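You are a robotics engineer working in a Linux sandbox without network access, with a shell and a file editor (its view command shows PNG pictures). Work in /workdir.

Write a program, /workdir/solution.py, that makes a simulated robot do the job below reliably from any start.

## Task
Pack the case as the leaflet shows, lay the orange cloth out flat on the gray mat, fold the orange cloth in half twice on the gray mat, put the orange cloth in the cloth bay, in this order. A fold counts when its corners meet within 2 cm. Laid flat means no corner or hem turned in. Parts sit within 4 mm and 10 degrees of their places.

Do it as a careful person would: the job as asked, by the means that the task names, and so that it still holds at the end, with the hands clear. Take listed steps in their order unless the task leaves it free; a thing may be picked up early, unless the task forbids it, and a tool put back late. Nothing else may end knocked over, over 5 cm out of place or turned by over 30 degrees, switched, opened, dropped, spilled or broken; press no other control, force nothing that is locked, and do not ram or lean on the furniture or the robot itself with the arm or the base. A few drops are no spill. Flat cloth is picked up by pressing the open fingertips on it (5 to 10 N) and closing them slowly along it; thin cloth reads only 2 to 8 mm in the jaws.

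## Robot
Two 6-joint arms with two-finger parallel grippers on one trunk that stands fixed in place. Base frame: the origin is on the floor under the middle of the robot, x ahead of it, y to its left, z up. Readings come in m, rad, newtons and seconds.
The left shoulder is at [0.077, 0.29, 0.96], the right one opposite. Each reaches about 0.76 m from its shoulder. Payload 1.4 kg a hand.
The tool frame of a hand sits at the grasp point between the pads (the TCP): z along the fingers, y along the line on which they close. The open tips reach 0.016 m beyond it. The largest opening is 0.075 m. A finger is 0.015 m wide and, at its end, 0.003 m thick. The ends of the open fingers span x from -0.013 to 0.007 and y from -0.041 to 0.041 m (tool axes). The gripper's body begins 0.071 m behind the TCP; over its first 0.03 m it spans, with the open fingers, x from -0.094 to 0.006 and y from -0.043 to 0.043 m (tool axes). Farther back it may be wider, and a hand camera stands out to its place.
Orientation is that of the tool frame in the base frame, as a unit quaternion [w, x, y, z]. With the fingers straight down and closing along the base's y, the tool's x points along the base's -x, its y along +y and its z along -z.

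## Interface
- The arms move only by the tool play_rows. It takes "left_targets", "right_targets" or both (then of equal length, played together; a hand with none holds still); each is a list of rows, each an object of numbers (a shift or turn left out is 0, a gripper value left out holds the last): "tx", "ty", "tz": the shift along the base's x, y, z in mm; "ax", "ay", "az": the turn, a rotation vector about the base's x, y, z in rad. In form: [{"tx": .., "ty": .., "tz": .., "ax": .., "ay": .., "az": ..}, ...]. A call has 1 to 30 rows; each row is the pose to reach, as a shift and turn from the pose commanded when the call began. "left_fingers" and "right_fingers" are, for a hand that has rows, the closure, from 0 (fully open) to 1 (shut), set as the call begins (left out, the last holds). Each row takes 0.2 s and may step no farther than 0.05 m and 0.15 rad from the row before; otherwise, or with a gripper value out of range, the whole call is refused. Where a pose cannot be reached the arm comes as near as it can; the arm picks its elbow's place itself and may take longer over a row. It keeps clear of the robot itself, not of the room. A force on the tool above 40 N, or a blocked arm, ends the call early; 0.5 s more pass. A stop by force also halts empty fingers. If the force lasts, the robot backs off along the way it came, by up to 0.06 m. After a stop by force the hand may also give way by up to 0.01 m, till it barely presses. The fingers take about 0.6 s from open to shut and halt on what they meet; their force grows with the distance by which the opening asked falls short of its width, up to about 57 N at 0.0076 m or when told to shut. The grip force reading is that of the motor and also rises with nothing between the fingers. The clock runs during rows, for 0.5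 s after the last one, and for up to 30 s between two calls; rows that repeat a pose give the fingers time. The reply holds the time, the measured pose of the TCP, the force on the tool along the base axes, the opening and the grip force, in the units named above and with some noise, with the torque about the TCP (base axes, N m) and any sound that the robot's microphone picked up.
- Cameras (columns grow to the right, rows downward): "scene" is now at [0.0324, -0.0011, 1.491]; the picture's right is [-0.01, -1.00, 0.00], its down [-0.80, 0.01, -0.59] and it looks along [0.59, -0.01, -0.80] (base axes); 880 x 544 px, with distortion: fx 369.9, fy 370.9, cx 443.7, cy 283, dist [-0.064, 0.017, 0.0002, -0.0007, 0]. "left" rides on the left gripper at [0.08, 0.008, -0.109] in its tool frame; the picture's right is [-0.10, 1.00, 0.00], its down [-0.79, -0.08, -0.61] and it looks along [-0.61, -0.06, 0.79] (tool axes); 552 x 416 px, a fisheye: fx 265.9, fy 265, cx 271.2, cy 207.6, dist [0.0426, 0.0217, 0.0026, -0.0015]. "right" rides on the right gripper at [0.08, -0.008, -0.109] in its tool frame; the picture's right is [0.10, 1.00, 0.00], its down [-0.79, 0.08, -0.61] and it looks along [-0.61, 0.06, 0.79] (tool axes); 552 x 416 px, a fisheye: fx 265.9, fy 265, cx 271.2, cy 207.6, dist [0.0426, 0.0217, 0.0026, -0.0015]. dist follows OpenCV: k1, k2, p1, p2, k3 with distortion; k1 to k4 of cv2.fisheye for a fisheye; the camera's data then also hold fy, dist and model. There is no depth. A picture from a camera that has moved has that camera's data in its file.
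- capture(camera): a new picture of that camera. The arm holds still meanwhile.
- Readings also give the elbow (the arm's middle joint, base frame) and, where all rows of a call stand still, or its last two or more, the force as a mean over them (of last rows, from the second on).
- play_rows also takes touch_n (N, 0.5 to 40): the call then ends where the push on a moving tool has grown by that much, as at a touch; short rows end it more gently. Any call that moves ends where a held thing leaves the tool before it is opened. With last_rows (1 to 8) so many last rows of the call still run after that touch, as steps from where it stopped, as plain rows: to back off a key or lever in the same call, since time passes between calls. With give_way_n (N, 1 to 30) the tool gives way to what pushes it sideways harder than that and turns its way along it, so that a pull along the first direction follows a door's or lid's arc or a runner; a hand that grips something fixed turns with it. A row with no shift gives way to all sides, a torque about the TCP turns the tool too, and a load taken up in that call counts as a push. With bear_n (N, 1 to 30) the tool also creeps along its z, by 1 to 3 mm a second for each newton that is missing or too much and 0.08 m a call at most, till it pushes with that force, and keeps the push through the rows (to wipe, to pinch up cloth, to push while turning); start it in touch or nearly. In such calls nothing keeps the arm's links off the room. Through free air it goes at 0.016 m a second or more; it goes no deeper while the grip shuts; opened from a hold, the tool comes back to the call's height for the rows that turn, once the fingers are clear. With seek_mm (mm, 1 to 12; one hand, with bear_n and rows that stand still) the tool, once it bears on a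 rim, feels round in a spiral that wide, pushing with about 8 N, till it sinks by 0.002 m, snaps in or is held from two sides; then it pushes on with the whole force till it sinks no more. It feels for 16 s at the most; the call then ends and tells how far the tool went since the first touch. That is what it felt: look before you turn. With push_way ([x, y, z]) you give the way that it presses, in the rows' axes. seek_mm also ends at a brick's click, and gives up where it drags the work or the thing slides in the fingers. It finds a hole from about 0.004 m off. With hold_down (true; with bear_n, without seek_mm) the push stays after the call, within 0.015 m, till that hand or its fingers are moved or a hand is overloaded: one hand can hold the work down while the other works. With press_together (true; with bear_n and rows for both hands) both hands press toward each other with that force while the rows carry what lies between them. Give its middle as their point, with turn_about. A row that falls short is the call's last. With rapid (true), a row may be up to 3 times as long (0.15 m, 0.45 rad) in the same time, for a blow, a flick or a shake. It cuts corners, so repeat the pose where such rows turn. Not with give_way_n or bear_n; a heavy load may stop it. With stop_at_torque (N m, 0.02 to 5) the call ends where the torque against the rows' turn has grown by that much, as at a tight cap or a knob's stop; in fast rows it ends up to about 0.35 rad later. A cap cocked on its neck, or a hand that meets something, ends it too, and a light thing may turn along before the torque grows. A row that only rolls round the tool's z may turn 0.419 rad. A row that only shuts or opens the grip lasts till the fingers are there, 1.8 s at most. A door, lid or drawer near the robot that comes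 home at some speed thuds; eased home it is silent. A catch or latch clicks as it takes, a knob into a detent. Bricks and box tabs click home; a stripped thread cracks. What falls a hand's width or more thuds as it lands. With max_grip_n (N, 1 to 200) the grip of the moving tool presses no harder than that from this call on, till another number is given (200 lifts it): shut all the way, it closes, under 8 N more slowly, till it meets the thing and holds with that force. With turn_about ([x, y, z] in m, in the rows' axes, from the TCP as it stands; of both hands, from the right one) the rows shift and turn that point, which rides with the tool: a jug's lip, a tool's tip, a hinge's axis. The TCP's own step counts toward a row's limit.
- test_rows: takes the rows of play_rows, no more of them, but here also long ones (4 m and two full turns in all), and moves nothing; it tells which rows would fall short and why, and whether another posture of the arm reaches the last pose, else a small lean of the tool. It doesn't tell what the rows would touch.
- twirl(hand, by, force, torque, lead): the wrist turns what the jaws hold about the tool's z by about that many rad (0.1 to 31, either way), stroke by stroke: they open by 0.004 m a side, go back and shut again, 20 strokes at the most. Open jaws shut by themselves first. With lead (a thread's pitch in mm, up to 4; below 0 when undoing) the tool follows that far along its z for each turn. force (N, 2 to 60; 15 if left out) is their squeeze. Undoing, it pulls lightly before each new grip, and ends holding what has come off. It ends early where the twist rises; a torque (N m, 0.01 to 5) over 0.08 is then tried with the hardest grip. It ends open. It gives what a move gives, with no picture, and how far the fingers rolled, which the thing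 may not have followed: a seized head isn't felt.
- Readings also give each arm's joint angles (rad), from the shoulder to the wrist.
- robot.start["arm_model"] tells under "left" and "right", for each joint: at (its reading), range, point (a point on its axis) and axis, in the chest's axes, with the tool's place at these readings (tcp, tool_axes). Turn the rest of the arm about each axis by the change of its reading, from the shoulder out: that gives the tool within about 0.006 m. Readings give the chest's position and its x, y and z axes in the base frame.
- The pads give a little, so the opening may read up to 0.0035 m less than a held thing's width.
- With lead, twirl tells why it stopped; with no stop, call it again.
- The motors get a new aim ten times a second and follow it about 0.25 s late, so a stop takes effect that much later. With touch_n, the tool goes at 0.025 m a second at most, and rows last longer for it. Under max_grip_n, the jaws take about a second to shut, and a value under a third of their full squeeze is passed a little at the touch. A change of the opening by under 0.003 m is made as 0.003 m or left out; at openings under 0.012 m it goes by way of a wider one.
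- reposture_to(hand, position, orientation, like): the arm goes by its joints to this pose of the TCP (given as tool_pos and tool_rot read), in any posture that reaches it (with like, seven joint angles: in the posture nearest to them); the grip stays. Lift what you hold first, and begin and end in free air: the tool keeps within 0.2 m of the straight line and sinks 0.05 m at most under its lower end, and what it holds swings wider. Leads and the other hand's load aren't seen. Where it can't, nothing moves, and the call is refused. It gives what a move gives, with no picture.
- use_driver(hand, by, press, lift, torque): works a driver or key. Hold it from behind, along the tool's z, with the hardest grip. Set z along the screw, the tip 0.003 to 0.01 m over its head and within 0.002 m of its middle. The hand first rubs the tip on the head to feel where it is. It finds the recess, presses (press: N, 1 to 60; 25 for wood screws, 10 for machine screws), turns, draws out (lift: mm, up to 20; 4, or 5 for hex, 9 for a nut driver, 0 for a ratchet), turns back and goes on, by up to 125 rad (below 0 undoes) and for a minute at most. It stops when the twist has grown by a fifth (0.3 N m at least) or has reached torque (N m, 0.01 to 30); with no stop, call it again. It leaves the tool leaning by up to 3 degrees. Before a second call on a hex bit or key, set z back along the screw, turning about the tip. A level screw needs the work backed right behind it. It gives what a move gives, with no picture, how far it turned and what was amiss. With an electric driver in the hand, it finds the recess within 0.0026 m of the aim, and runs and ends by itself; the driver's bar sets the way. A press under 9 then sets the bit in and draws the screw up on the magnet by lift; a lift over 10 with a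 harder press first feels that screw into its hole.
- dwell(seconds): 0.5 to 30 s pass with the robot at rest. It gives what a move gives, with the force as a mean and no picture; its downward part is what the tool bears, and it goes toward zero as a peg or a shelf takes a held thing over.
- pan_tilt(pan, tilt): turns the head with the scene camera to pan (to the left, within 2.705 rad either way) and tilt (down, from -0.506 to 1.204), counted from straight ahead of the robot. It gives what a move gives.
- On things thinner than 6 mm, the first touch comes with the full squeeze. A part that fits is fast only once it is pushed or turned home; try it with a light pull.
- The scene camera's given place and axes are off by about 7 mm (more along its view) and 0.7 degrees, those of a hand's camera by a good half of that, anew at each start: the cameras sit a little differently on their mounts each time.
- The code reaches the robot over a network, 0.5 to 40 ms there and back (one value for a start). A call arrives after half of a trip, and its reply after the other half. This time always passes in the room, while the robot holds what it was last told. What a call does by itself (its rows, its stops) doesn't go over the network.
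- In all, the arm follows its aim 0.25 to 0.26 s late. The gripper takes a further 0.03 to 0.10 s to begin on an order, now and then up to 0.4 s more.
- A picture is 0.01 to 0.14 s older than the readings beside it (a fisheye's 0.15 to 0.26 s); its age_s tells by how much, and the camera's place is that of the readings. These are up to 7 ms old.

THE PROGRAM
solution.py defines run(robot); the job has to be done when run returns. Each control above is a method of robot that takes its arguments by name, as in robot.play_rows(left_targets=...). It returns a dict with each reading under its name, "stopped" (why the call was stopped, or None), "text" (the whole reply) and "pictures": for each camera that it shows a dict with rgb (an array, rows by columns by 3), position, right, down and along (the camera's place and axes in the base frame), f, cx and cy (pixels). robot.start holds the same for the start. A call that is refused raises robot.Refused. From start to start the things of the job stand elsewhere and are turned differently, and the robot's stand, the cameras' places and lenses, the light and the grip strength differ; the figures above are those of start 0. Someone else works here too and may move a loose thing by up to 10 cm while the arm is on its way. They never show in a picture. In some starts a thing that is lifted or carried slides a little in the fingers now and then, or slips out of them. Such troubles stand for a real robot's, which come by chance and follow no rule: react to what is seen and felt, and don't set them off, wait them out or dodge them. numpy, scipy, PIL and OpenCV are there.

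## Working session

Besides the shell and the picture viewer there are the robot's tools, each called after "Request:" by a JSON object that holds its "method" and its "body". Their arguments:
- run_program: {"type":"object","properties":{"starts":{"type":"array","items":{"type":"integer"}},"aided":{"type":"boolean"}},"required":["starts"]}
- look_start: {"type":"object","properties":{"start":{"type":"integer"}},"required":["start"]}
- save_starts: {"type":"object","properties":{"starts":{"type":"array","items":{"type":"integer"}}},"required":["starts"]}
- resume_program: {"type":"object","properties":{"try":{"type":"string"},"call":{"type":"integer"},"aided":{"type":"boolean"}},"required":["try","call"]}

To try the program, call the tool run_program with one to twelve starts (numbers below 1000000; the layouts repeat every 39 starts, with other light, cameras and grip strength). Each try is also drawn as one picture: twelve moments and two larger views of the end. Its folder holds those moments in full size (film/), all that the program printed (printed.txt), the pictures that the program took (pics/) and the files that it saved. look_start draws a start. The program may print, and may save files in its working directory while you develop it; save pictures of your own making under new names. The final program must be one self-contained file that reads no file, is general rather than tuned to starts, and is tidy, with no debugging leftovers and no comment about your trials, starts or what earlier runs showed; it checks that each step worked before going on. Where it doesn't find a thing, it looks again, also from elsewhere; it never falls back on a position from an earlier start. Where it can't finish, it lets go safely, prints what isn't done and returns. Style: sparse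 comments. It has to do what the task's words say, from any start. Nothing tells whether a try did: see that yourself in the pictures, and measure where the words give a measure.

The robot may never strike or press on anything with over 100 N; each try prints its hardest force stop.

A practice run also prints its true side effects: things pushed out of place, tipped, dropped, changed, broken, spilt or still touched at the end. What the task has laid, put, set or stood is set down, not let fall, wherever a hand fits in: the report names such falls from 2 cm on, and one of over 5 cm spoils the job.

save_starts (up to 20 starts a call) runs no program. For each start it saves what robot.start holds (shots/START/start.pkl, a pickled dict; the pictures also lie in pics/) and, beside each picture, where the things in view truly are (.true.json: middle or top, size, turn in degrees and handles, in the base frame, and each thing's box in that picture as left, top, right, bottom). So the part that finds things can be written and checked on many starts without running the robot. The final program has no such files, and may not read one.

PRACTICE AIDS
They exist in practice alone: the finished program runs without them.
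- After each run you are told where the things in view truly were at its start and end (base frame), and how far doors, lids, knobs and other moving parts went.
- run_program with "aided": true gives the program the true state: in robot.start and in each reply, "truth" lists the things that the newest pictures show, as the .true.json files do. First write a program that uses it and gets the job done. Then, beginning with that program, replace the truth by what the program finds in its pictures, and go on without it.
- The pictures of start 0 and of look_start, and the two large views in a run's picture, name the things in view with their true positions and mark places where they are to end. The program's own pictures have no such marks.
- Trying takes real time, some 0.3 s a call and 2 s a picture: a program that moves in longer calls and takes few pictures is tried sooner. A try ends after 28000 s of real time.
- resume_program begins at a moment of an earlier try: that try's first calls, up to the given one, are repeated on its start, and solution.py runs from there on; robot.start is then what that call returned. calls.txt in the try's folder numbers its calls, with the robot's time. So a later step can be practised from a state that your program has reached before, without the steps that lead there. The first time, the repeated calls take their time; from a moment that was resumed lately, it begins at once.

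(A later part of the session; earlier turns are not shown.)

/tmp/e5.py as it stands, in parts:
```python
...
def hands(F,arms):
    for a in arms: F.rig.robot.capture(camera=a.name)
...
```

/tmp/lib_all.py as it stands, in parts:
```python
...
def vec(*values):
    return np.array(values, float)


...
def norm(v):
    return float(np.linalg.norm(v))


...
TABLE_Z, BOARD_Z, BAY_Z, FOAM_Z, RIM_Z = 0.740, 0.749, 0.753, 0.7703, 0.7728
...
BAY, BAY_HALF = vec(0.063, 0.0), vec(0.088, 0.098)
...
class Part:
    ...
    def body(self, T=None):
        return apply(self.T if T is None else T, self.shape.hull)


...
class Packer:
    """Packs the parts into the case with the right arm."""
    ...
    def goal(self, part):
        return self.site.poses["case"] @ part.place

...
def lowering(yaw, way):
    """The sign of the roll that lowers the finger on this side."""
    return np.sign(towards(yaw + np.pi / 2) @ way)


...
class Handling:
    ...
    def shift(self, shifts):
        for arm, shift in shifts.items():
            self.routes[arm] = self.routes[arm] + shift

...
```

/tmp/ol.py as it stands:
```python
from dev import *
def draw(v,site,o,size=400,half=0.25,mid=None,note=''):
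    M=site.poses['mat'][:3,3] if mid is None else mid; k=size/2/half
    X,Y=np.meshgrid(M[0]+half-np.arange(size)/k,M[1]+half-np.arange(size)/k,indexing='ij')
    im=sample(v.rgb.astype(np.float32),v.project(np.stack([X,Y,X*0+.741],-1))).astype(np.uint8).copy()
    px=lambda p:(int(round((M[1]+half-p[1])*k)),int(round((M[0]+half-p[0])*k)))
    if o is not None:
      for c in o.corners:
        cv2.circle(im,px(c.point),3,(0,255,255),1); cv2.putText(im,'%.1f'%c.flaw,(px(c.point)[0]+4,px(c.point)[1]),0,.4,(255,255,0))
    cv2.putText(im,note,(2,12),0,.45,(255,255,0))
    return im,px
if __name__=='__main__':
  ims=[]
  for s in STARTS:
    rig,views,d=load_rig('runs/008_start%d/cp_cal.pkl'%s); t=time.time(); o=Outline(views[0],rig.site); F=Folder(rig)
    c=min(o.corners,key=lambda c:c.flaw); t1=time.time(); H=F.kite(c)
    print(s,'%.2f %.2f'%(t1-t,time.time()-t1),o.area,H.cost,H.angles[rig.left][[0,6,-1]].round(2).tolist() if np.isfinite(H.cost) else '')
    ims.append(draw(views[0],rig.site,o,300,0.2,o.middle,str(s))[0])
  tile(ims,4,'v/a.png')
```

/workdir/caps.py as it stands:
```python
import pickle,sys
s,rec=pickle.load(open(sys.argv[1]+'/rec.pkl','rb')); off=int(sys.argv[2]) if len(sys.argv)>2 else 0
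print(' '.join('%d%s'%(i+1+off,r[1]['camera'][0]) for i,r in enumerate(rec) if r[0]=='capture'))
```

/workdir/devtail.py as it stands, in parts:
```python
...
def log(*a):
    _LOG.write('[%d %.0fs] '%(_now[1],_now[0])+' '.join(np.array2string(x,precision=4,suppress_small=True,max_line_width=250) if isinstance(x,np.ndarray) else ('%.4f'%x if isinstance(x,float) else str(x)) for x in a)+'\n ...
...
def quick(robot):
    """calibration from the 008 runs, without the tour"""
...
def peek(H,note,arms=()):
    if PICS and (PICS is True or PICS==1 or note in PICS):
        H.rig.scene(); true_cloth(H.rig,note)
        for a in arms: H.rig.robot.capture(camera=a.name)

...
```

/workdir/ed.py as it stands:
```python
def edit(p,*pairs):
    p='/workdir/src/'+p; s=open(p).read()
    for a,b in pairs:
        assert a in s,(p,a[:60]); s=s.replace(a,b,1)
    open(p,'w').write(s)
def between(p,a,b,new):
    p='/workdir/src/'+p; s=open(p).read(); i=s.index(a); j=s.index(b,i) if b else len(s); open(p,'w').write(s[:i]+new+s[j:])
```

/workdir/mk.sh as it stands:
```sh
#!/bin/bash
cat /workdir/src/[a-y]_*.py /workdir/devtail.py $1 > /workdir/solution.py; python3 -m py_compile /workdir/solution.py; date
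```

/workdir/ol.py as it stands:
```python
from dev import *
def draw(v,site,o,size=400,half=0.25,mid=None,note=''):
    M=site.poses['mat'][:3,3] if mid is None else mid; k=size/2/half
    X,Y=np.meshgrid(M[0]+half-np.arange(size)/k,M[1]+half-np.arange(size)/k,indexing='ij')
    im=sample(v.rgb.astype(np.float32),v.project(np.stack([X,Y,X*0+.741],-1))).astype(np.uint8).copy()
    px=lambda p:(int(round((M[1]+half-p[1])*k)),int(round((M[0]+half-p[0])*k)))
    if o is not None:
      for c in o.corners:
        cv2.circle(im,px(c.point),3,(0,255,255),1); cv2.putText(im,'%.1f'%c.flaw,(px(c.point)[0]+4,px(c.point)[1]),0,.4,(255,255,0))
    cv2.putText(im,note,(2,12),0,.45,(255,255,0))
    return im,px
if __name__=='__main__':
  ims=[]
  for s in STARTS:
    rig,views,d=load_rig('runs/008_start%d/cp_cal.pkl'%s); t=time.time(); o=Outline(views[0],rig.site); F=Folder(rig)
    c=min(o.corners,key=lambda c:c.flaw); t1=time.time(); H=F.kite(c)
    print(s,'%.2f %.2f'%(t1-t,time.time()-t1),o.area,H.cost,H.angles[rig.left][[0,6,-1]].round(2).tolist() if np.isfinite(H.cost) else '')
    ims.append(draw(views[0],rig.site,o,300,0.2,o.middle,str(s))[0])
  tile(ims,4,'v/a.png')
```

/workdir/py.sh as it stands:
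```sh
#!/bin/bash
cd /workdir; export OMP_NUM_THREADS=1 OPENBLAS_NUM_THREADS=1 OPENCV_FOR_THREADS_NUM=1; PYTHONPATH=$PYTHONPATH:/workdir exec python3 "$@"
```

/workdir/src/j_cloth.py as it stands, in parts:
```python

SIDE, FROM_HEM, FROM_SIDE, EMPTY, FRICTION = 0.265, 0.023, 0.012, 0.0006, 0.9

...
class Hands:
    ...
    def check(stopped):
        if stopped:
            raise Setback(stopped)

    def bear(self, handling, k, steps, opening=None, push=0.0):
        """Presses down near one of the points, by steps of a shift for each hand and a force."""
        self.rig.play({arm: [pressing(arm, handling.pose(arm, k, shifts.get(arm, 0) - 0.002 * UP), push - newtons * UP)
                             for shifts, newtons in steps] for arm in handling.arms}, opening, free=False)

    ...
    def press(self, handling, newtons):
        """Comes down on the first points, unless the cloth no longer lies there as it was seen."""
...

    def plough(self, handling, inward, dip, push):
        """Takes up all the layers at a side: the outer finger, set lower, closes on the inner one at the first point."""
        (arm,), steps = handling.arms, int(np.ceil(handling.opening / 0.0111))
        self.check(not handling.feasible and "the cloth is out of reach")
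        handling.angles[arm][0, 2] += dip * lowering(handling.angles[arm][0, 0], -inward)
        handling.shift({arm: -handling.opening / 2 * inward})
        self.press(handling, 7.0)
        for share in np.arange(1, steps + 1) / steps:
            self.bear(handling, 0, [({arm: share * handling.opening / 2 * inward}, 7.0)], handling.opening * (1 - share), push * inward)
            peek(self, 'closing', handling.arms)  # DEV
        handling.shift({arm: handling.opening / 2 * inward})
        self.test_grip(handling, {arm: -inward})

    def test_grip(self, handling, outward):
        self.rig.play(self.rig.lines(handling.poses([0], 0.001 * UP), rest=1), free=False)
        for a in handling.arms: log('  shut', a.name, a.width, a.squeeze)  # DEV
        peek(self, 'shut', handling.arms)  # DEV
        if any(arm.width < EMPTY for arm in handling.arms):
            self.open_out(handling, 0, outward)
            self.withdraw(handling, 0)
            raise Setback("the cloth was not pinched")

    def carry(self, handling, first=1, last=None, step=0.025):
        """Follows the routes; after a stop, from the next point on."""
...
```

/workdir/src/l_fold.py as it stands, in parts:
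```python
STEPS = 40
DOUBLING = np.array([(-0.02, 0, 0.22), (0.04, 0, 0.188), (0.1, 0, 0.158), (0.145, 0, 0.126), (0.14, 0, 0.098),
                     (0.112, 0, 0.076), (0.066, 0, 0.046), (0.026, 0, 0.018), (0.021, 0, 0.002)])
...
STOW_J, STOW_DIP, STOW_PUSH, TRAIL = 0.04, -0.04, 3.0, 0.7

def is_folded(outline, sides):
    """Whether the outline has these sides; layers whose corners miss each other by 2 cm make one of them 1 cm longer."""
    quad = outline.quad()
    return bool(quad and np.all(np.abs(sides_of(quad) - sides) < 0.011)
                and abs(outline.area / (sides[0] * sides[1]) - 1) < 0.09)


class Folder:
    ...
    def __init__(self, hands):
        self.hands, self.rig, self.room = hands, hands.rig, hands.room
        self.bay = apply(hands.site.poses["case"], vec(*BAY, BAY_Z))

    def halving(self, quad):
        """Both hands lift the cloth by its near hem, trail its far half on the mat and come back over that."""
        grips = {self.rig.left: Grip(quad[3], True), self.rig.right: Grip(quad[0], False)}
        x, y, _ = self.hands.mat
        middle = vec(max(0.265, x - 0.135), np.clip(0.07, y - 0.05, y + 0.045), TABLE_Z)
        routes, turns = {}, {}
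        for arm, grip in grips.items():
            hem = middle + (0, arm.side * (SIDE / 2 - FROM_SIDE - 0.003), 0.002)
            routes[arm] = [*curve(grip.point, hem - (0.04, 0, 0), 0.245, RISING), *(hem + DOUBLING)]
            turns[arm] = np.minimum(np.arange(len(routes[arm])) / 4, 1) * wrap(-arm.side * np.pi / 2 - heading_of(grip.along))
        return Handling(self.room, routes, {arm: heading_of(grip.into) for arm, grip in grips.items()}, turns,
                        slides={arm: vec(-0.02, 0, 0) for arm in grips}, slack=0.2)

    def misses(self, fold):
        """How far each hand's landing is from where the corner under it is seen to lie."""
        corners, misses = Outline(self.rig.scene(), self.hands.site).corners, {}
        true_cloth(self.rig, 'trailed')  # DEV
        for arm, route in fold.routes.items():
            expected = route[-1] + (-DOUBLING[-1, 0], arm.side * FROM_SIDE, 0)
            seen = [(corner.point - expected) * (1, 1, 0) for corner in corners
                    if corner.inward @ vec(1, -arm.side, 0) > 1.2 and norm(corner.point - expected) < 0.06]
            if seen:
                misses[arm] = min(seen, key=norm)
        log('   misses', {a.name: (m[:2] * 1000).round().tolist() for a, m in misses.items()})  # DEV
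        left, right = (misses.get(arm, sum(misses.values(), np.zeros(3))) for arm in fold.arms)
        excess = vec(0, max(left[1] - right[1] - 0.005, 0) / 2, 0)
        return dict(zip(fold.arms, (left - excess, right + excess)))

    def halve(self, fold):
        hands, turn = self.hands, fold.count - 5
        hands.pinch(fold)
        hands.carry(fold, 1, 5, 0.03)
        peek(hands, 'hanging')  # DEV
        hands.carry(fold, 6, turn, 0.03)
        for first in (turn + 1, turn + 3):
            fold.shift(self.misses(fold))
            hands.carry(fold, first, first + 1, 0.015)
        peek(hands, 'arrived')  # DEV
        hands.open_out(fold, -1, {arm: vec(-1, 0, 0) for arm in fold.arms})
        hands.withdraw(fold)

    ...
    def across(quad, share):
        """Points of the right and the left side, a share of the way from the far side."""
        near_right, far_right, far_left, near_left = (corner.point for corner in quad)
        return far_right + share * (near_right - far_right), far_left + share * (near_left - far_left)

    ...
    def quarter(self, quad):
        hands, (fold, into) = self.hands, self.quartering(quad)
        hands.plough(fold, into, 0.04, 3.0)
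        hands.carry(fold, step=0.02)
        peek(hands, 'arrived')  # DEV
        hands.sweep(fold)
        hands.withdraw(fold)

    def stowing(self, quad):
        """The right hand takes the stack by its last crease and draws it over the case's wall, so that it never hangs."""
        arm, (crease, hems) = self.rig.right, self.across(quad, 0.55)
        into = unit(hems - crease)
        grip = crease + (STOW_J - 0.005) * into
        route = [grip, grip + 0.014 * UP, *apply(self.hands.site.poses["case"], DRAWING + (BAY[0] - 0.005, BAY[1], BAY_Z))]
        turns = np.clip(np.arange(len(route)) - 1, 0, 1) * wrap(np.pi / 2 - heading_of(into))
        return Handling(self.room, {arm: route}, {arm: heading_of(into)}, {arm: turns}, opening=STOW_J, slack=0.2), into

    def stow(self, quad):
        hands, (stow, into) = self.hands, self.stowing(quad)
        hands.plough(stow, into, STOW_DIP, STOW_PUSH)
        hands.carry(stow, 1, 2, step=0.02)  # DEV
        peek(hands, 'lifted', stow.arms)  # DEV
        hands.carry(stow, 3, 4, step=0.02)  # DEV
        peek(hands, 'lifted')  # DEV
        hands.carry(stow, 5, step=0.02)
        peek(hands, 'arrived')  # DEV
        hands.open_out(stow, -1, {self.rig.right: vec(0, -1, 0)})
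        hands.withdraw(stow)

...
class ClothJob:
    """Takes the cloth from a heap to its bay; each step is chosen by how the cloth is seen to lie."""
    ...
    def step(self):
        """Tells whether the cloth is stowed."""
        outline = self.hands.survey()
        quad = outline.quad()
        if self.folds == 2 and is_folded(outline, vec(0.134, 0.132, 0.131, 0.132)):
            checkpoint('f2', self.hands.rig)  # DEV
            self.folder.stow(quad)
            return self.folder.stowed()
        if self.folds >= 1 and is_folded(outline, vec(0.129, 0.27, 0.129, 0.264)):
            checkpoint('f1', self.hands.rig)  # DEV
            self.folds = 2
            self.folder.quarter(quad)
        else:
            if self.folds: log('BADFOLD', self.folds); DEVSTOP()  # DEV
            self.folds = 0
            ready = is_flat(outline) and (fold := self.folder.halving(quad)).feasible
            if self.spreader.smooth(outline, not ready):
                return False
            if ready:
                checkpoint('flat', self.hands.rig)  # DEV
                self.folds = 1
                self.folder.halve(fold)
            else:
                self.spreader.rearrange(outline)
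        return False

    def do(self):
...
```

```bash
cd /workdir; sed -i 's/middle = vec(max(0.265, x - 0.135), np.clip/middle = vec(max(0.305, x - 0.135), np.clip/' src/l_fold.py; ./py.sh /tmp/t4.py 2>&1 | cut -c1-200; cat > /tmp/x.py <<'E'
PICS=('arrived','swept','lifted','opened','shut')
def packed_bodies(rig):
    P=Packer(rig); return [p.body(P.goal(p))[::3] for p in P.parts]
def experiment(robot):
    rig=quick(robot); ClothJob(rig,packed_bodies(rig)).do(); log('DONE')
E
cat > ft.py <<'E'
import sys,re,glob,ast,numpy as np
run=sys.argv[1]; frm=sys.argv[2] if len(sys.argv)>2 else 'flat'; only=sys.argv[3].split(',') if len(sys.argv)>3 else None
for d in sorted(glob.glob('runs/%s_*'%run)):
    print('==',d.split('_')[-1]); on=False; last=None; n=0; prev=None
    for l in open(d+'/log.txt'):
        m=re.match(r'\[(\d+) \d+s\] (.*?) ?TRUE open (\S+) top \S+ corners (.*)',l)
        if m:
            c=np.array(ast.literal_eval(m[4])); D=np.linalg.norm(c[:,None]-c,axis=2)[np.triu_indices(4,1)]; D=np.sort(D)
            s='%s %s %s  %s'%(m[1],m[2].strip(),' '.join(','.join(map(str,p)) for p in c),'max %d'%D[-1] if D[-1]<120 else 'pairs %d %d'%tuple(D[:2]) if D[1]<120 else m[3][:4])
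            if on and (only is None or m[2].strip() in only+['']) and (prev is None or np.abs(c-prev).max()>1): print(s); n+=1; prev=c
            last=s
        elif 'checkpoint '+frm in l and not on: on=True; print(last)
        elif on and re.search(r'misses|SETBACK|STOP |  shut|BADFOLD \d|in bay|Error',l): print(re.sub(r'\s+',' ',re.sub(r'^\[(\d+) \d+s\]',r'\1',l))[:110]); n+=1
        if n>34: print('...'); break
E
./mk.sh /tmp/x.py
```

```text
0.345 -0.01 h 0.2 x 0.290 y 0.035 | q 0.0 [0. 0.] s 0.0 [0. 0.] | q 0.0 [0. 0.] s 0.0 [0. 0.]
0.345 0.04 h 0.2 x 0.290 y 0.070 | q 0.0 [0. 0.] s 0.0 [0. 0.] | q 0.0 [0. 0.] s 0.1 [0.   0.15]
0.345 0.14 h 0.2 x 0.290 y 0.090 | q 0.0 [0. 0.] s 0.1 [0.   0.15] | q 0.0 [0. 0.] s 0.2 [0.  0.3]
0.345 0.19 h 0.2 x 0.290 y 0.140 | q 0.0 [0. 0.] s 0.3 [0.   0.45] | q 0.0 [0. 0.] s 0.7 [0.  0.6]
0.395 0.09 h 0.2 x 0.290 y 0.070 | q 0.0 [0. 0.] s 0.0 [0. 0.] | q 0.0 [0. 0.] s 0.1 [0.   0.15]
0.395 0.14 h 0.2 x 0.290 y 0.090 | q 0.0 [0. 0.] s 0.1 [0.   0.15] | q 0.0 [0. 0.] s 0.2 [0.  0.3]
0.395 0.19 h 0.2 x 0.290 y 0.140 | q 0.0 [0. 0.] s 0.3 [0.   0.45] | q 0.0 [0. 0.] s 0.7 [0.  0.6]
0.445 0.09 h 0.2 x 0.295 y 0.070 | q 0.0 [0. 0.] s 0.1 [0.   0.15] | q 0.0 [0. 0.] s 0.2 [0.   0.15]
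0.445 0.14 h 0.2 x 0.295 y 0.090 | q 0.0 [0. 0.] s 0.1 [0.   0.15] | q 0.0 [0. 0.] s 0.2 [0.  0.3]
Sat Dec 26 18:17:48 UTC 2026
```

Request:
{"method": "run_program", "body": {"starts": [7,8,14,19], "aided": true}}

```text
start 7: the program ran to its end; ended at 231 s after 139 calls; force stops 0; side effects: none; picture: runs/037_start7/film.png
truly, at the start (base frame, m): splicing block middle [0.474, -0.631, 0.755], turned 26.0 degrees; leader roll middle [0.389, -0.611, 0.748], turned 139.0 degrees; leader roll middle [0.383, -0.499, 0.757], turned -84.0 degrees; splicing roll middle [0.292, -0.558, 0.753], turned -172.0 degrees; head brush middle [0.461, -0.47, 0.784], turned 12.0 degrees; oil bottle middle [0.252, -0.619, 0.777], turned -132.0 degrees; head cleaner bottle middle [0.519, -0.488, 0.787], turned -111.0 degrees; swab tube middle [0.355, -0.419, 0.788], turned 50.0 degrees; orange cloth middle [0.414, 0.115, 0.757], its own corners [[0.416, 0.23, 0.741], [0.421, 0.134, 0.741], [0.478, 0.009, 0.741], [0.332, 0.11, 0.741]], 27% lying open; gray mat top [0.395, 0.04, 0.74], turned -90.0 degrees; cloth bay top [0.458, -0.282, 0.753], turned -90.0 degrees; case board middle [0.395, -0.36, 0.744], turned -90.0 degrees; tape care case middle [0.395, -0.282, 0.774], turned -90.0 degrees
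truly, at the end (base frame, m): splicing block middle [0.474, -0.631, 0.755], turned 26.0 degrees; leader roll middle [0.389, -0.611, 0.748], turned 139.0 degrees; leader roll middle [0.383, -0.499, 0.757], turned -84.0 degrees; splicing roll middle [0.292, -0.558, 0.753], turned -172.0 degrees; head brush middle [0.461, -0.47, 0.784], turned 12.0 degrees; oil bottle middle [0.252, -0.619, 0.777], turned -132.0 degrees; head cleaner bottle middle [0.519, -0.488, 0.787], turned -111.0 degrees; swab tube middle [0.355, -0.419, 0.788], turned 50.0 degrees; orange cloth middle [0.33, 0.133, 0.745], its own corners [[0.262, 0.207, 0.741], [0.239, 0.071, 0.741], [0.273, 0.208, 0.744], [0.271, 0.206, 0.743]], 32% lying open; gray mat top [0.395, 0.04, 0.74], turned -90.0 degrees; cloth bay top [0.458, -0.282, 0.753], turned -90.0 degrees; case board middle [0.395, -0.36, 0.744], turned -90.0 degrees; tape care case middle [0.395, -0.282, 0.774], turned -90.0 degrees
: experiment(robot)
         ~~~~~~~~~~^^^^^^^
  File "solution.py", line 2673, in experiment
    rig=quick(robot); ClothJob(rig,packed_bodies(rig)).do(); log('DONE')
                      ~~~~~~~~~~~~~~~~~~~~~~~~~~~~~~~~~~~^^
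  File "solution.py", line 2581, in do
    if self.step():
       ~~~~~~~~~^^
  File "solution.py", line 2562, in step
    if self.folds: log('BADFOLD', self.folds); DEVSTOP()  # DEV
                                               ~~~~~~~^^
  File "solution.py", line 2668, in DEVSTOP
    def DEVSTOP(): raise DevStop()
                   ^^^^^^^^^^^^^^^
<run_path>.DevStop

start 8: the program ran to its end; ended at 413 s after 243 calls; force stops 0; side effects: none; picture: runs/037_start8/film.png
truly, at the start (base frame, m): splicing block middle [0.353, -0.403, 0.763], turned -85.0 degrees; leader roll middle [0.307, -0.282, 0.757], turned -90.0 degrees; leader roll middle [0.209, -0.29, 0.757], turned -173.0 degrees; splicing roll middle [0.416, -0.377, 0.757], turned -11.0 degrees; head brush middle [0.304, -0.408, 0.775], turned 63.0 degrees; oil bottle middle [0.299, -0.477, 0.777], turned -165.0 degrees; head cleaner bottle middle [0.487, -0.463, 0.778], turned 113.0 degrees; swab tube middle [0.404, -0.467, 0.779], turned -71.0 degrees; orange cloth middle [0.301, 0.241, 0.758], its own corners [[0.289, 0.354, 0.742], [0.305, 0.265, 0.741], [0.369, 0.173, 0.741], [0.227, 0.194, 0.741]], 23% lying open; gray mat top [0.345, 0.19, 0.74], turned -90.0 degrees; cloth bay top [0.408, -0.132, 0.753], turned -90.0 degrees; case board middle [0.345, -0.21, 0.744], turned -90.0 degrees; tape care case middle [0.345, -0.132, 0.774], turned -90.0 degrees; case leaflet middle [0.667, -0.024, 0.873], turned -80.0 degrees; blue t-shirt middle [0.635, -0.396, 0.775], its own corners (two of the hem, then the upper outer ends) [[0.63, -0.477, 0.742], [0.612, -0.401, 0.741], [0.733, -0.38, 0.741], [0.562, -0.457, 0.743]], the middle of its top edge [0.688, -0.304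, 0.742], 17% lying open
truly, at the end (base frame, m): splicing block middle [0.353, -0.403, 0.763], turned -85.0 degrees; leader roll middle [0.307, -0.282, 0.757], turned -90.0 degrees; leader roll middle [0.209, -0.29, 0.757], turned -173.0 degrees; splicing roll middle [0.416, -0.377, 0.757], turned -11.0 degrees; head brush middle [0.304, -0.408, 0.775], turned 63.0 degrees; oil bottle middle [0.299, -0.477, 0.777], turned -165.0 degrees; head cleaner bottle middle [0.487, -0.463, 0.778], turned 113.0 degrees; swab tube middle [0.404, -0.467, 0.779], turned -71.0 degrees; orange cloth middle [0.393, -0.126, 0.757], its own corners [[0.319, -0.074, 0.764], [0.337, -0.083, 0.763], [0.327, -0.072, 0.762], [0.319, -0.075, 0.766]], 26% lying open; gray mat top [0.345, 0.19, 0.74], turned -90.0 degrees; cloth bay top [0.408, -0.132, 0.753], turned -90.0 degrees

start 14: the program ran to its end; ended at 239 s after 141 calls; force stops 0; side effects: none; picture: runs/037_start14/film.png
truly, at the start (base frame, m): splicing block middle [0.511, -0.567, 0.755], turned -23.0 degrees; leader roll middle [0.322, -0.386, 0.757], turned -176.0 degrees; leader roll middle [0.249, -0.382, 0.757], turned -94.0 degrees; splicing roll middle [0.512, -0.372, 0.757], turned 104.0 degrees; head brush middle [0.424, -0.572, 0.775], turned -146.0 degrees; oil bottle middle [0.441, -0.395, 0.786], turned 39.0 degrees; head cleaner bottle middle [0.339, -0.573, 0.778], turned -35.0 degrees; swab tube middle [0.379, -0.535, 0.755], turned 23.0 degrees; orange cloth middle [0.332, 0.104, 0.757], its own corners [[0.341, 0.222, 0.743], [0.343, 0.125, 0.741], [0.399, 0.035, 0.741], [0.235, 0.097, 0.74]], 28% lying open; gray mat top [0.395, 0.09, 0.74], turned -90.0 degrees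; cloth bay top [0.458, -0.232, 0.753], turned -90.0 degrees; case board middle [0.395, -0.31, 0.744], turned -90.0 degrees; tape care case middle [0.395, -0.232, 0.774], turned -90.0 degrees
truly, at the end (base frame, m): splicing block middle [0.511, -0.567, 0.755], turned -23.0 degrees; leader roll middle [0.322, -0.386, 0.757], turned -176.0 degrees; leader roll middle [0.249, -0.382, 0.757], turned -94.0 degrees; splicing roll middle [0.512, -0.372, 0.757], turned 104.0 degrees; head brush middle [0.424, -0.572, 0.775], turned -146.0 degrees; oil bottle middle [0.441, -0.395, 0.786], turned 39.0 degrees; head cleaner bottle middle [0.339, -0.573, 0.778], turned -35.0 degrees; swab tube middle [0.379, -0.535, 0.755], turned 23.0 degrees; orange cloth middle [0.343, 0.154, 0.745], its own corners [[0.27, 0.212, 0.741], [0.275, 0.207, 0.745], [0.278, 0.215, 0.747], [0.282, 0.213, 0.744]], 25% lying open; gray mat top [0.395, 0.09, 0.74], turned -90.0 degrees; cloth bay top [0.458, -0.232, 0.753], turned -90.0 degrees; case board middle [0.395, -0.31, 0.744], turned -90.0 degrees
: experiment(robot)
         ~~~~~~~~~~^^^^^^^
  File "solution.py", line 2673, in experiment
    rig=quick(robot); ClothJob(rig,packed_bodies(rig)).do(); log('DONE')
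                      ~~~~~~~~~~~~~~~~~~~~~~~~~~~~~~~~~~~^^
  File "solution.py", line 2581, in do
    if self.step():
       ~~~~~~~~~^^
  File "solution.py", line 2562, in step
    if self.folds: log('BADFOLD', self.folds); DEVSTOP()  # DEV
                                               ~~~~~~~^^
  File "solution.py", line 2668, in DEVSTOP
    def DEVSTOP(): raise DevStop()
                   ^^^^^^^^^^^^^^^
<run_path>.DevStop

start 19: the program ran to its end; ended at 277 s after 160 calls; force stops 0; side effects: none; picture: runs/037_start19/film.png
truly, at the start (base frame, m): splicing block middle [0.546, -0.522, 0.755], turned 172.0 degrees; leader roll middle [0.312, -0.448, 0.756], turned 87.0 degrees; leader roll middle [0.297, -0.342, 0.757], turned -153.0 degrees; splicing roll middle [0.529, -0.344, 0.757], turned -16.0 degrees; head brush middle [0.518, -0.414, 0.784], turned 116.0 degrees; oil bottle middle [0.413, -0.331, 0.786], turned -119.0 degrees; head cleaner bottle middle [0.595, -0.348, 0.787], turned 126.0 degrees; swab tube middle [0.435, -0.509, 0.779], turned -155.0 degrees; orange cloth middle [0.396, 0.195, 0.754], its own corners [[0.374, 0.287, 0.741], [0.415, 0.22, 0.741], [0.476, 0.126, 0.741], [0.303, 0.143, 0.741]], 29% lying open; gray mat top [0.445, 0.14, 0.74], turned -90.0 degrees; cloth bay top [0.508, -0.182, 0.753], turned -90.0 degrees; case board middle [0.445, -0.26, 0.744], turned -90.0 degrees; tape care case middle [0.445, -0.182, 0.774], turned -90.0 degrees
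truly, at the end (base frame, m): splicing block middle [0.546, -0.522, 0.755], turned 172.0 degrees; leader roll middle [0.312, -0.448, 0.756], turned 87.0 degrees; leader roll middle [0.297, -0.342, 0.757], turned -153.0 degrees; splicing roll middle [0.529, -0.344, 0.757], turned -16.0 degrees; head brush middle [0.518, -0.414, 0.784], turned 116.0 degrees; oil bottle middle [0.413, -0.331, 0.786], turned -119.0 degrees; head cleaner bottle middle [0.595, -0.348, 0.787], turned 126.0 degrees; swab tube middle [0.435, -0.509, 0.779], turned -155.0 degrees; orange cloth middle [0.496, -0.178, 0.757], its own corners [[0.43, -0.114, 0.755], [0.426, -0.138, 0.755], [0.424, -0.117, 0.756], [0.435, -0.118, 0.756]], 26% lying open; gray mat top [0.445, 0.14, 0.74], turned -90.0 degrees; cloth bay top [0.508, -0.182, 0.753], turned -90.0 degrees
```

```bash
cd /workdir; python3 ft.py 037
```

```text
== start14
89  106,111,3 119,-153,1 -136,-178,1 -157,84,1  0.97
97 shut left 0.0018 58.1000 
97 shut right 0.0015 57.3000 
98 shut 95,111,3 110,-152,1 -127,-180,0 -146,86,1  0.92
103 trailed -95,119,2 -90,-142,5 54,-150,95 51,109,94  0.59
103 misses {'left': [-6.0, 10.0], 'right': [-5.0, 7.0]} 
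105 trailed -102,121,1 -86,-141,6 -28,-146,33 -33,120,36  pairs 64 77
105 misses {'left': [-7.0, 2.0], 'right': [5.0, 0.0]} 
107 arrived -113,122,2 -85,-140,3 -62,-141,0 -89,121,2  pairs 23 24
111 opened -126,121,2 -104,-138,2 -93,-144,1 -109,118,2  pairs 12 17
127 shut left 0.0033 24.9000 
128 shut -125,121,2 -93,-135,9 -82,-140,10 -109,118,2  pairs 12 16
131 arrived -125,122,2 -105,104,37 -111,126,21 -112,123,5  max 44
136 swept -125,122,1 -120,117,5 -117,125,7 -113,123,4  max 12
141 BADFOLD 2 
== start19
78  109,96,1 115,-170,1 -141,-186,1 -147,78,1  0.97
86 shut left 0.0073 30.8000 
86 shut right 0.0020 18.0000 
87 shut 101,96,1 108,-169,1 -129,-187,0 -134,77,1  0.92
92 trailed -128,99,3 -136,-163,2 2,-179,92 2,78,90  0.57
92 misses {'left': [9.0, 19.0], 'right': [-2.0, 15.0]} 
94 trailed -133,101,3 -129,-163,2 -74,-166,33 -67,97,33  pairs 63 72
94 misses {'left': [-5.0, 3.0], 'right': [8.0, -0.0]} 
96 arrived -148,103,3 -127,-159,2 -111,-163,1 -120,102,2  pairs 16 28
100 opened -158,102,3 -144,-159,0 -139,-166,1 -137,100,1  pairs 8 21
106  -161,102,3 -144,-160,1 -139,-166,1 -142,100,2  pairs 7 19
116 shut left 0.0025 12.6000 
117 shut -160,101,3 -130,-159,1 -130,-165,1 -141,100,2  pairs 6 19
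120 arrived -160,101,3 -117,47,31 -143,71,44 -149,102,3  max 74
125 swept -161,102,2 -163,92,3 -163,108,7 -151,102,2  max 16
141 shut right 0.0025 16.3000 
142 shut -165,106,2 -165,93,4 -169,112,6 -158,106,4  max 19
145 lifted -23,-39,3 -21,-57,4 -28,-38,7 -16,-41,4  max 20
148 lifted -5,-127,2 -7,-144,3 -10,-125,5 1,-130,4  max 19
150 arrived -15,-251,15 -17,-278,16 -22,-258,17 -11,-258,17  max 27
154 opened -15,-254,15 -19,-278,15 -21,-257,16 -10,-258,16  max 24
160 in bay 0.2621 [-0.0813 -0.0721] [0.0647 0.077 ] [0.1325 0.1285 0.1337 0.1436] 
== start7
87  121,148,1 119,-113,1 -140,-127,1 -143,141,1  0.98
95 shut left 0.0022 8.0000 
95 shut right 0.0022 7.6000 
96 shut 116,146,1 111,-118,1 -128,-127,0 -127,140,0  0.93
101 trailed -105,164,1 -104,-98,3 42,-103,95 43,152,92  0.60
101 misses {'left': [-12.0, 5.0], 'right': [-9.0, 2.0]} 
103 trailed -110,165,1 -101,-97,3 -42,-101,35 -46,162,37  pairs 67 73
103 misses {'left': [-5.0, 2.0], 'right': [2.0, 1.0]} 
105 arrived -123,166,1 -100,-97,3 -89,-97,2 -100,165,2  pairs 11 23
109 opened -130,164,1 -116,-96,0 -111,-97,1 -112,163,1  pairs 5 18
115  -131,164,1 -115,-97,1 -112,-99,1 -115,164,2  pairs 3 16
125 shut left 0.0066 48.2000 
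126 shut -129,165,1 -102,-91,4 -103,-94,5 -114,164,2  pairs 3 15
129 arrived -132,166,1 -156,31,1 -117,169,3 -123,166,3  pairs 6 9
134 swept -133,167,1 -156,31,1 -122,168,4 -124,166,3  pairs 3 9
139 BADFOLD 2 
== start8
161  145,96,2 153,-164,1 -105,-180,1 -115,87,1  0.97
169 shut left 0.0022 6.6000 
169 shut right 0.0016 53.5000 
170 shut 139,93,2 145,-169,1 -93,-181,0 -105,85,1  0.92
175 trailed -50,76,1 -40,-180,2 99,-178,85 92,79,92  0.58
175 misses {'left': [-10.0, -3.0], 'right': [-3.0, -0.0]} 
177 trailed -50,76,1 -40,-180,2 22,-181,35 7,77,38  pairs 67 70
177 misses {'left': [-1.0, 0.0], 'right': [-1.0, 0.0]} 
179 arrived -57,78,1 -42,-179,6 -23,-177,1 -44,76,2  pairs 13 19
183 opened -64,78,0 -60,-180,0 -52,-179,1 -59,75,2  pairs 6 8
189  -65,79,1 -60,-181,3 -54,-181,4 -61,77,2  pairs 4 6
199 shut left 0.0022 22.4000 
200 shut -65,79,1 -38,-176,2 -40,-179,2 -61,77,2  pairs 3 4
203 arrived -65,80,1 -37,74,30 -48,86,6 -62,82,2  max 40
208 swept -65,81,1 -51,77,8 -55,84,5 -64,82,3  max 16
224 shut right 0.0026 10.3000 
225 shut -67,87,1 -54,85,7 -58,91,5 -67,88,4  max 14
228 lifted -33,-35,1 -16,-43,7 -22,-34,5 -33,-34,4  max 19
231 lifted -38,-148,1 -20,-150,12 -27,-144,5 -38,-147,5  max 21
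233 arrived -26,-259,27 -11,-268,24 -21,-258,24 -25,-260,29  max 17
237 opened -26,-264,24 -8,-273,23 -18,-263,22 -26,-265,26  max 20
243 in bay 0.2499 [-0.0826 -0.0672] [0.0647 0.0872] [0.13 0.1378 0.1176 0.133 ] 
```

```bash
cd /workdir; for s in 7 8 14 19; do grep -E "area 0.[23]" runs/037_start$s/log.txt | tail -1 | cut -c1-170; done; python3 caps.py runs/037_start8 | tail -1 | tail -c 150;  python3 caps.py runs/037_start19 | tail -1 | tail -c 150;python3 caps.py runs/037_start7 | tail -1 | tail -c 150; HALF=0.15 NOC=1 ./py.sh osheet.py v/a.png 5 300 037_start14:141 037_start7:115,139 037_start19:130,145,160 037_start8:213,228,231,243
```

```text
[139 231s] area 0.311 x(-102,-10 a119 f2.2) x(14,52 a105 f1.0) x(-2,180 a88 f0.3) 0(-134,165 a88 f0.5) 1(-157,28 a89 f0.2) [173 129 132 138]
[213 363s] area 0.249 x(-61,-47 a86 f0.8) x(75,-45 a85 f0.9) x(68,87 a89 f0.3) 3(-64,82 a93 f0.9) [137 133 132 129]
[141 238s] area 0.253 x(-113,-5 a89 f0.3) x(31,11 a86 f0.8) x(11,137 a88 f0.4) 0(-122,125 a91 f1.0) [145 127 134 130]
[130 228s] area 0.256 x(-149,-29 a92 f0.3) x(-13,-12 a83 f0.7) x(-28,107 a114 f2.3) x(-42,116 a121 f3.1) 2(-160,108 a103 f1.0) [137 121 131 138]
161s 164l 165r 170s 171l 172r 175s 177s 179s 183s 184l 185r 189s 193l 200s 201l 203s 208s 209l 213s 217r 225s 226r 228s 229r 231s 233s 237s 238r 243s
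 70l 71r 78s 81l 82r 87s 88l 89r 92s 94s 96s 100s 101l 102r 106s 110l 117s 118l 120s 125s 126l 130s 134r 142s 143r 145s 146r 148s 150s 154s 155r 160s
33l 34r 47s 48l 49r 54s 57l 58r 65s 68l 69r 76s 79l 80r 87s 90l 91r 96s 97l 98r 101s 103s 105s 109s 110l 111r 115s 119l 126s 127l 129s 134s 135l 139s
```

View /workdir/v/a.png

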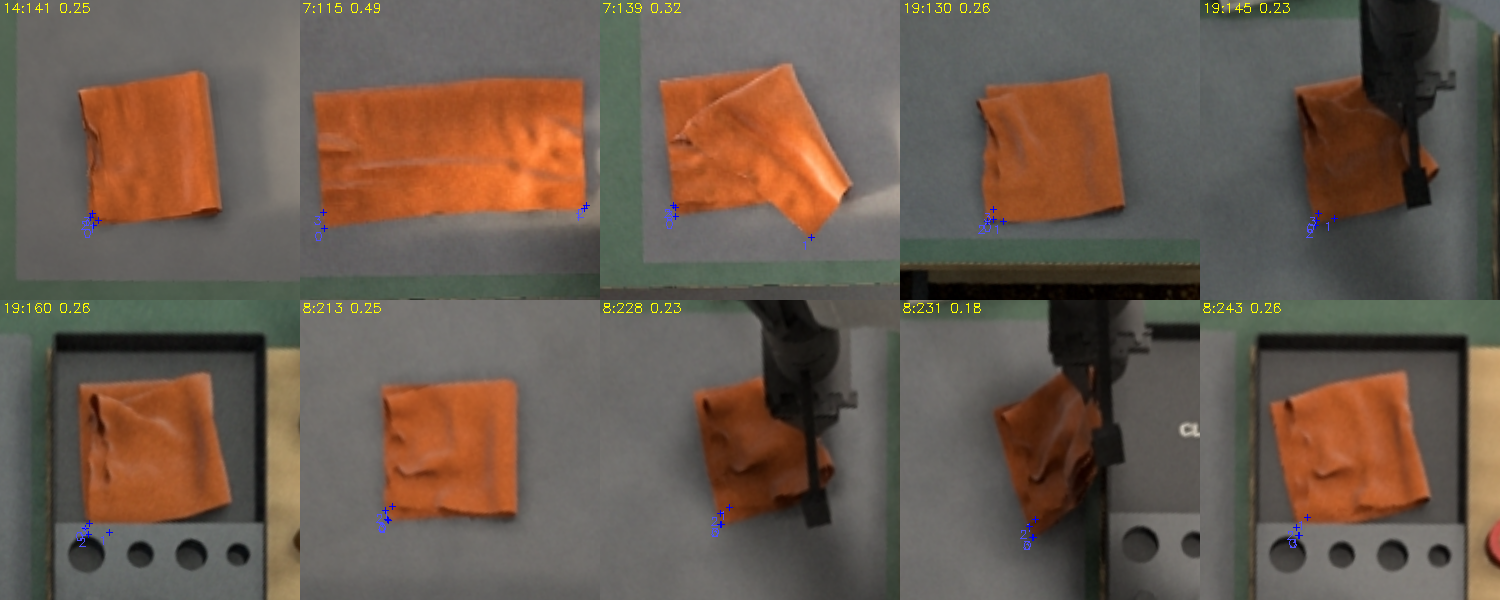

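```bash
cd /workdir
cat > e_tmp.py <<'E'
from ed import *
between('l_fold.py','DOUBLING =','def is_folded','''DOUBLING = np.array([(-0.02, 0, 0.22), (0.04, 0, 0.188), (0.095, 0, 0.155), (0.133, 0, 0.12), (0.12, 0, 0.103),
                     (0.086, 0, 0.093), (0.053, 0, 0.072), (0.032, 0, 0.04), (0.026, 0, 0.002)])
DRAWING = np.array([(0.012, 0.195, 0.005), (0.012, 0.16, 0.045), (0.012, 0.12, 0.055), (0.005, 0.04, 0.045),
                    (0, -0.01, 0.018), (0, -0.035, 0.005)])
STOW_J, STOW_H, FOLD_H, TRAIL = 0.04, 0.004, 0.002, 0.7


''')
edit('l_fold.py',
("(-DOUBLING[-1, 0], arm.side * FROM_SIDE, 0)","(-DOUBLING[-1, 0], arm.side * (FROM_SIDE + 0.003) - 0.008, 0)"),
("""        for first in (turn + 1, turn + 3):
            fold.shift(self.misses(fold))
            hands.carry(fold, first, first + 1, 0.015)
""","""        for first, last in ((turn + 1, turn + 3), (turn + 4, None)):
            fold.shift(self.misses(fold))
            hands.carry(fold, first, last, 0.015)
"""),
("hands.plough(fold, into, 0.04, 3.0)","hands.plough(fold, into, FOLD_H)"),
("hands.plough(stow, into, STOW_DIP, STOW_PUSH)","hands.plough(stow, into, STOW_H)"),
("self.across(quad, 0.55)","self.across(quad, 0.49)"),
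("(BAY[0] - 0.005, BAY[1], BAY_Z)","(*BAY, BAY_Z)"),
("vec(0.134, 0.132, 0.131, 0.132)","vec(0.137, 0.13, 0.132, 0.132)"),
("sides) < 0.011)","sides) < 0.012)"),
)
between('j_cloth.py','    def plough(','    def test_grip(','''    def plough(self, handling, inward, thickness):
        """Takes up all the layers at a side: the outer finger, kept on the mat, closes on the inner one at the first point."""
        (arm,), steps = handling.arms, int(np.ceil(handling.opening / 0.0111))
        self.check(not handling.feasible and "the cloth is out of reach")
        stance, sense = handling.angles[arm][0], lowering(handling.angles[arm][0, 0], -inward)
        stance[2] = sense * thickness / handling.opening
        handling.shift({arm: -handling.opening / 2 * inward})
        self.press(handling, 7.0)
        for share in np.arange(1, steps + 1) / steps:
            opening = handling.opening * (1 - share)
            stance[2] = sense * thickness / (opening + 0.008)
            self.bear(handling, 0, [({arm: share * handling.opening / 2 * inward}, 7.0)], opening, PUSH * inward)
            peek(self, 'closing', handling.arms)  # DEV
        handling.shift({arm: handling.opening / 2 * inward})
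        self.test_grip(handling, {arm: -inward})

''')
edit('j_cloth.py',("FRICTION = 0.265, 0.023, 0.012, 0.0006, 0.9","FRICTION, PUSH = 0.265, 0.023, 0.012, 0.0006, 0.9, 2.0"))
E
python3 e_tmp.py; sed -n '/def _commands/,/return poses/p' src/c_arm.py >/dev/null; cat > /tmp/x.py <<'E'
PICS=('arrived','swept','opened','shut','closing')
def packed_bodies(rig):
    P=Packer(rig); return [p.body(P.goal(p))[::3] for p in P.parts]
def experiment(robot):
    rig=quick(robot); ClothJob(rig,packed_bodies(rig)).do(); log('DONE')
E
grep -n "def bear" -A5 src/j_cloth.py
```

```text
61:    def bear(self, handling, k, steps, opening=None, push=0.0):
62-        """Presses down near one of the points, by steps of a shift for each hand and a force."""
63-        self.rig.play({arm: [pressing(arm, handling.pose(arm, k, shifts.get(arm, 0) - 0.002 * UP), push - newtons * UP)
64-                             for shifts, newtons in steps] for arm in handling.arms}, opening, free=False)
65-
66-    def glide(self, routes, newtons):
```

```bash
cd /workdir; cat > e_tmp.py <<'E'
from ed import *
edit('j_cloth.py',
("stance[2] = sense * thickness / handling.opening","stance[2] = sense * thickness / (handling.opening - 0.002)"),
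("sense * thickness / (opening + 0.008)","sense * thickness / max(opening - 0.002, 0.012)"))
E
python3 e_tmp.py; ./mk.sh /tmp/x.py
```

```text
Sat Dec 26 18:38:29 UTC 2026
```

Request:
{"method": "run_program", "body": {"starts": [7,11,14,19], "aided": true}}

```text
start 7: the program ran to its end; ended at 238 s after 145 calls; force stops 0; side effects: none; picture: runs/038_start7/film.png
truly, at the start (base frame, m): splicing block middle [0.474, -0.631, 0.755], turned 26.0 degrees; leader roll middle [0.389, -0.611, 0.748], turned 139.0 degrees; leader roll middle [0.383, -0.499, 0.757], turned -84.0 degrees; splicing roll middle [0.292, -0.558, 0.753], turned -172.0 degrees; head brush middle [0.461, -0.47, 0.784], turned 12.0 degrees; oil bottle middle [0.252, -0.619, 0.777], turned -132.0 degrees; head cleaner bottle middle [0.519, -0.488, 0.787], turned -111.0 degrees; swab tube middle [0.355, -0.419, 0.788], turned 50.0 degrees; orange cloth middle [0.414, 0.115, 0.757], its own corners [[0.416, 0.23, 0.741], [0.421, 0.134, 0.741], [0.478, 0.009, 0.741], [0.332, 0.11, 0.741]], 27% lying open; gray mat top [0.395, 0.04, 0.74], turned -90.0 degrees; cloth bay top [0.458, -0.282, 0.753], turned -90.0 degrees; case board middle [0.395, -0.36, 0.744], turned -90.0 degrees; tape care case middle [0.395, -0.282, 0.774], turned -90.0 degrees
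truly, at the end (base frame, m): splicing block middle [0.474, -0.631, 0.755], turned 26.0 degrees; leader roll middle [0.389, -0.611, 0.748], turned 139.0 degrees; leader roll middle [0.383, -0.499, 0.757], turned -84.0 degrees; splicing roll middle [0.292, -0.558, 0.753], turned -172.0 degrees; head brush middle [0.461, -0.47, 0.784], turned 12.0 degrees; oil bottle middle [0.252, -0.619, 0.777], turned -132.0 degrees; head cleaner bottle middle [0.519, -0.488, 0.787], turned -111.0 degrees; swab tube middle [0.355, -0.419, 0.788], turned 50.0 degrees; orange cloth middle [0.318, 0.142, 0.745], its own corners [[0.25, 0.201, 0.741], [0.259, 0.189, 0.744], [0.235, 0.188, 0.741], [0.26, 0.208, 0.742]], 28% lying open; gray mat top [0.395, 0.04, 0.74], turned -90.0 degrees; cloth bay top [0.458, -0.282, 0.753], turned -90.0 degrees; case board middle [0.395, -0.36, 0.744], turned -90.0 degrees; tape care case middle [0.395, -0.282, 0.774], turned -90.0 degrees
: experiment(robot)
         ~~~~~~~~~~^^^^^^^
  File "solution.py", line 2676, in experiment
    rig=quick(robot); ClothJob(rig,packed_bodies(rig)).do(); log('DONE')
                      ~~~~~~~~~~~~~~~~~~~~~~~~~~~~~~~~~~~^^
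  File "solution.py", line 2584, in do
    if self.step():
       ~~~~~~~~~^^
  File "solution.py", line 2565, in step
    if self.folds: log('BADFOLD', self.folds); DEVSTOP()  # DEV
                                               ~~~~~~~^^
  File "solution.py", line 2671, in DEVSTOP
    def DEVSTOP(): raise DevStop()
                   ^^^^^^^^^^^^^^^
<run_path>.DevStop

start 11: the program ran to its end; ended at 1241 s after 831 calls; force stops 0; side effects: none; picture: runs/038_start11/film.png
truly, at the start (base frame, m): splicing block middle [0.434, -0.67, 0.755], turned 62.0 degrees; leader roll middle [0.207, -0.484, 0.757], turned 75.0 degrees; leader roll middle [0.252, -0.6, 0.756], turned 1.0 degrees; splicing roll middle [0.301, -0.478, 0.757], turned 39.0 degrees; head brush middle [0.297, -0.68, 0.775], turned 38.0 degrees; oil bottle middle [0.369, -0.494, 0.786], turned 21.0 degrees; head cleaner bottle middle [0.481, -0.498, 0.787], turned -90.0 degrees; swab tube middle [0.492, -0.585, 0.788], turned 2.0 degrees; orange cloth middle [0.332, 0.11, 0.757], its own corners [[0.339, 0.215, 0.741], [0.339, 0.137, 0.74], [0.395, -0.011, 0.741], [0.249, 0.132, 0.741]], 31% lying open; gray mat top [0.345, -0.01, 0.74], turned -90.0 degrees; cloth bay top [0.408, -0.332, 0.753], turned -90.0 degrees; case board middle [0.345, -0.41, 0.744], turned -90.0 degrees; tape care case middle [0.345, -0.332, 0.774], turned -90.0 degrees; case leaflet middle [0.664, -0.058, 0.873], turned -84.0 degrees
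truly, at the end (base frame, m): splicing block middle [0.434, -0.67, 0.755], turned 62.0 degrees; leader roll middle [0.207, -0.484, 0.757], turned 75.0 degrees; leader roll middle [0.252, -0.6, 0.756], turned 1.0 degrees; splicing roll middle [0.301, -0.478, 0.757], turned 39.0 degrees; head brush middle [0.297, -0.68, 0.775], turned 38.0 degrees; oil bottle middle [0.369, -0.494, 0.786], turned 21.0 degrees; head cleaner bottle middle [0.481, -0.498, 0.787], turned -90.0 degrees; swab tube middle [0.492, -0.585, 0.788], turned 2.0 degrees; orange cloth middle [0.379, 0.053, 0.742], its own corners [[0.509, -0.077, 0.741], [0.25, -0.078, 0.741], [0.255, 0.185, 0.749], [0.48, 0.154, 0.741]], 94% lying open; gray mat top [0.345, -0.01, 0.74], turned -90.0 degrees; cloth bay top [0.408, -0.332, 0.753], turned -90.0 degrees; tape care case middle [0.345, -0.332, 0.774], turned -90.0 degrees; case board middle [0.345, -0.41, 0.744], turned -90.0 degrees; case leaflet middle [0.664, -0.058, 0.873], turned -84.0 degrees
Traceback (most recent call last):
  File "solution.py", line 2632, in run
    try: experiment(robot)
         ~~~~~~~~~~^^^^^^^
  File "solution.py", line 2676, in experiment
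    rig=quick(robot); ClothJob(rig,packed_bodies(rig)).do(); log('DONE')
                      ~~~~~~~~~~~~~~~~~~~~~~~~~~~~~~~~~~~^^
  File "solution.py", line 2591, in do
    raise Unfinished("the cloth is not folded and stowed")
<run_path>.Unfinished: the cloth is not folded and stowed

start 14: the program ran to its end; ended at 266 s after 171 calls; force stops 0; side effects: none; picture: runs/038_start14/film.png
truly, at the start (base frame, m): splicing block middle [0.511, -0.567, 0.755], turned -23.0 degrees; leader roll middle [0.322, -0.386, 0.757], turned -176.0 degrees; leader roll middle [0.249, -0.382, 0.757], turned -94.0 degrees; splicing roll middle [0.512, -0.372, 0.757], turned 104.0 degrees; head brush middle [0.424, -0.572, 0.775], turned -146.0 degrees; oil bottle middle [0.441, -0.395, 0.786], turned 39.0 degrees; head cleaner bottle middle [0.339, -0.573, 0.778], turned -35.0 degrees; swab tube middle [0.379, -0.535, 0.755], turned 23.0 degrees; orange cloth middle [0.332, 0.104, 0.757], its own corners [[0.341, 0.222, 0.743], [0.343, 0.125, 0.741], [0.399, 0.035, 0.741], [0.235, 0.097, 0.74]], 28% lying open; gray mat top [0.395, 0.09, 0.74], turned -90.0 degrees; cloth bay top [0.458, -0.232, 0.753], turned -90.0 degrees; case board middle [0.395, -0.31, 0.744], turned -90.0 degrees; tape care case middle [0.395, -0.232, 0.774], turned -90.0 degrees
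truly, at the end (base frame, m): splicing block middle [0.511, -0.567, 0.755], turned -23.0 degrees; leader roll middle [0.322, -0.386, 0.757], turned -176.0 degrees; leader roll middle [0.249, -0.382, 0.757], turned -94.0 degrees; splicing roll middle [0.512, -0.372, 0.757], turned 104.0 degrees; head brush middle [0.424, -0.572, 0.775], turned -146.0 degrees; oil bottle middle [0.441, -0.395, 0.786], turned 39.0 degrees; head cleaner bottle middle [0.339, -0.573, 0.778], turned -35.0 degrees; swab tube middle [0.379, -0.535, 0.755], turned 23.0 degrees; orange cloth middle [0.455, -0.215, 0.758], its own corners [[0.396, -0.138, 0.754], [0.411, -0.164, 0.759], [0.457, -0.154, 0.759], [0.404, -0.139, 0.755]], 25% lying open; gray mat top [0.395, 0.09, 0.74], turned -90.0 degrees; cloth bay top [0.458, -0.232, 0.753], turned -90.0 degrees; case board middle [0.395, -0.31, 0.744], turned -90.0 degrees

start 19: the program ran to its end; ended at 277 s after 171 calls; force stops 0; side effects: none; picture: runs/038_start19/film.png
truly, at the start (base frame, m): splicing block middle [0.546, -0.522, 0.755], turned 172.0 degrees; leader roll middle [0.312, -0.448, 0.756], turned 87.0 degrees; leader roll middle [0.297, -0.342, 0.757], turned -153.0 degrees; splicing roll middle [0.529, -0.344, 0.757], turned -16.0 degrees; head brush middle [0.518, -0.414, 0.784], turned 116.0 degrees; oil bottle middle [0.413, -0.331, 0.786], turned -119.0 degrees; head cleaner bottle middle [0.595, -0.348, 0.787], turned 126.0 degrees; swab tube middle [0.435, -0.509, 0.779], turned -155.0 degrees; orange cloth middle [0.396, 0.195, 0.754], its own corners [[0.374, 0.287, 0.741], [0.415, 0.22, 0.741], [0.476, 0.126, 0.741], [0.303, 0.143, 0.741]], 29% lying open; gray mat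 top [0.445, 0.14, 0.74], turned -90.0 degrees; cloth bay top [0.508, -0.182, 0.753], turned -90.0 degrees; case board middle [0.445, -0.26, 0.744], turned -90.0 degrees; tape care case middle [0.445, -0.182, 0.774], turned -90.0 degrees
truly, at the end (base frame, m): splicing block middle [0.546, -0.522, 0.755], turned 172.0 degrees; leader roll middle [0.312, -0.448, 0.756], turned 87.0 degrees; leader roll middle [0.297, -0.342, 0.757], turned -153.0 degrees; splicing roll middle [0.529, -0.344, 0.757], turned -16.0 degrees; head brush middle [0.518, -0.414, 0.784], turned 116.0 degrees; oil bottle middle [0.413, -0.331, 0.786], turned -119.0 degrees; head cleaner bottle middle [0.595, -0.348, 0.787], turned 126.0 degrees; swab tube middle [0.435, -0.509, 0.779], turned -155.0 degrees; orange cloth middle [0.498, -0.169, 0.757], its own corners [[0.434, -0.1, 0.755], [0.439, -0.119, 0.758], [0.426, -0.115, 0.754], [0.437, -0.099, 0.756]], 27% lying open; gray mat top [0.445, 0.14, 0.74], turned -90.0 degrees; cloth bay top [0.508, -0.182, 0.753], turned -90.0 degrees
```

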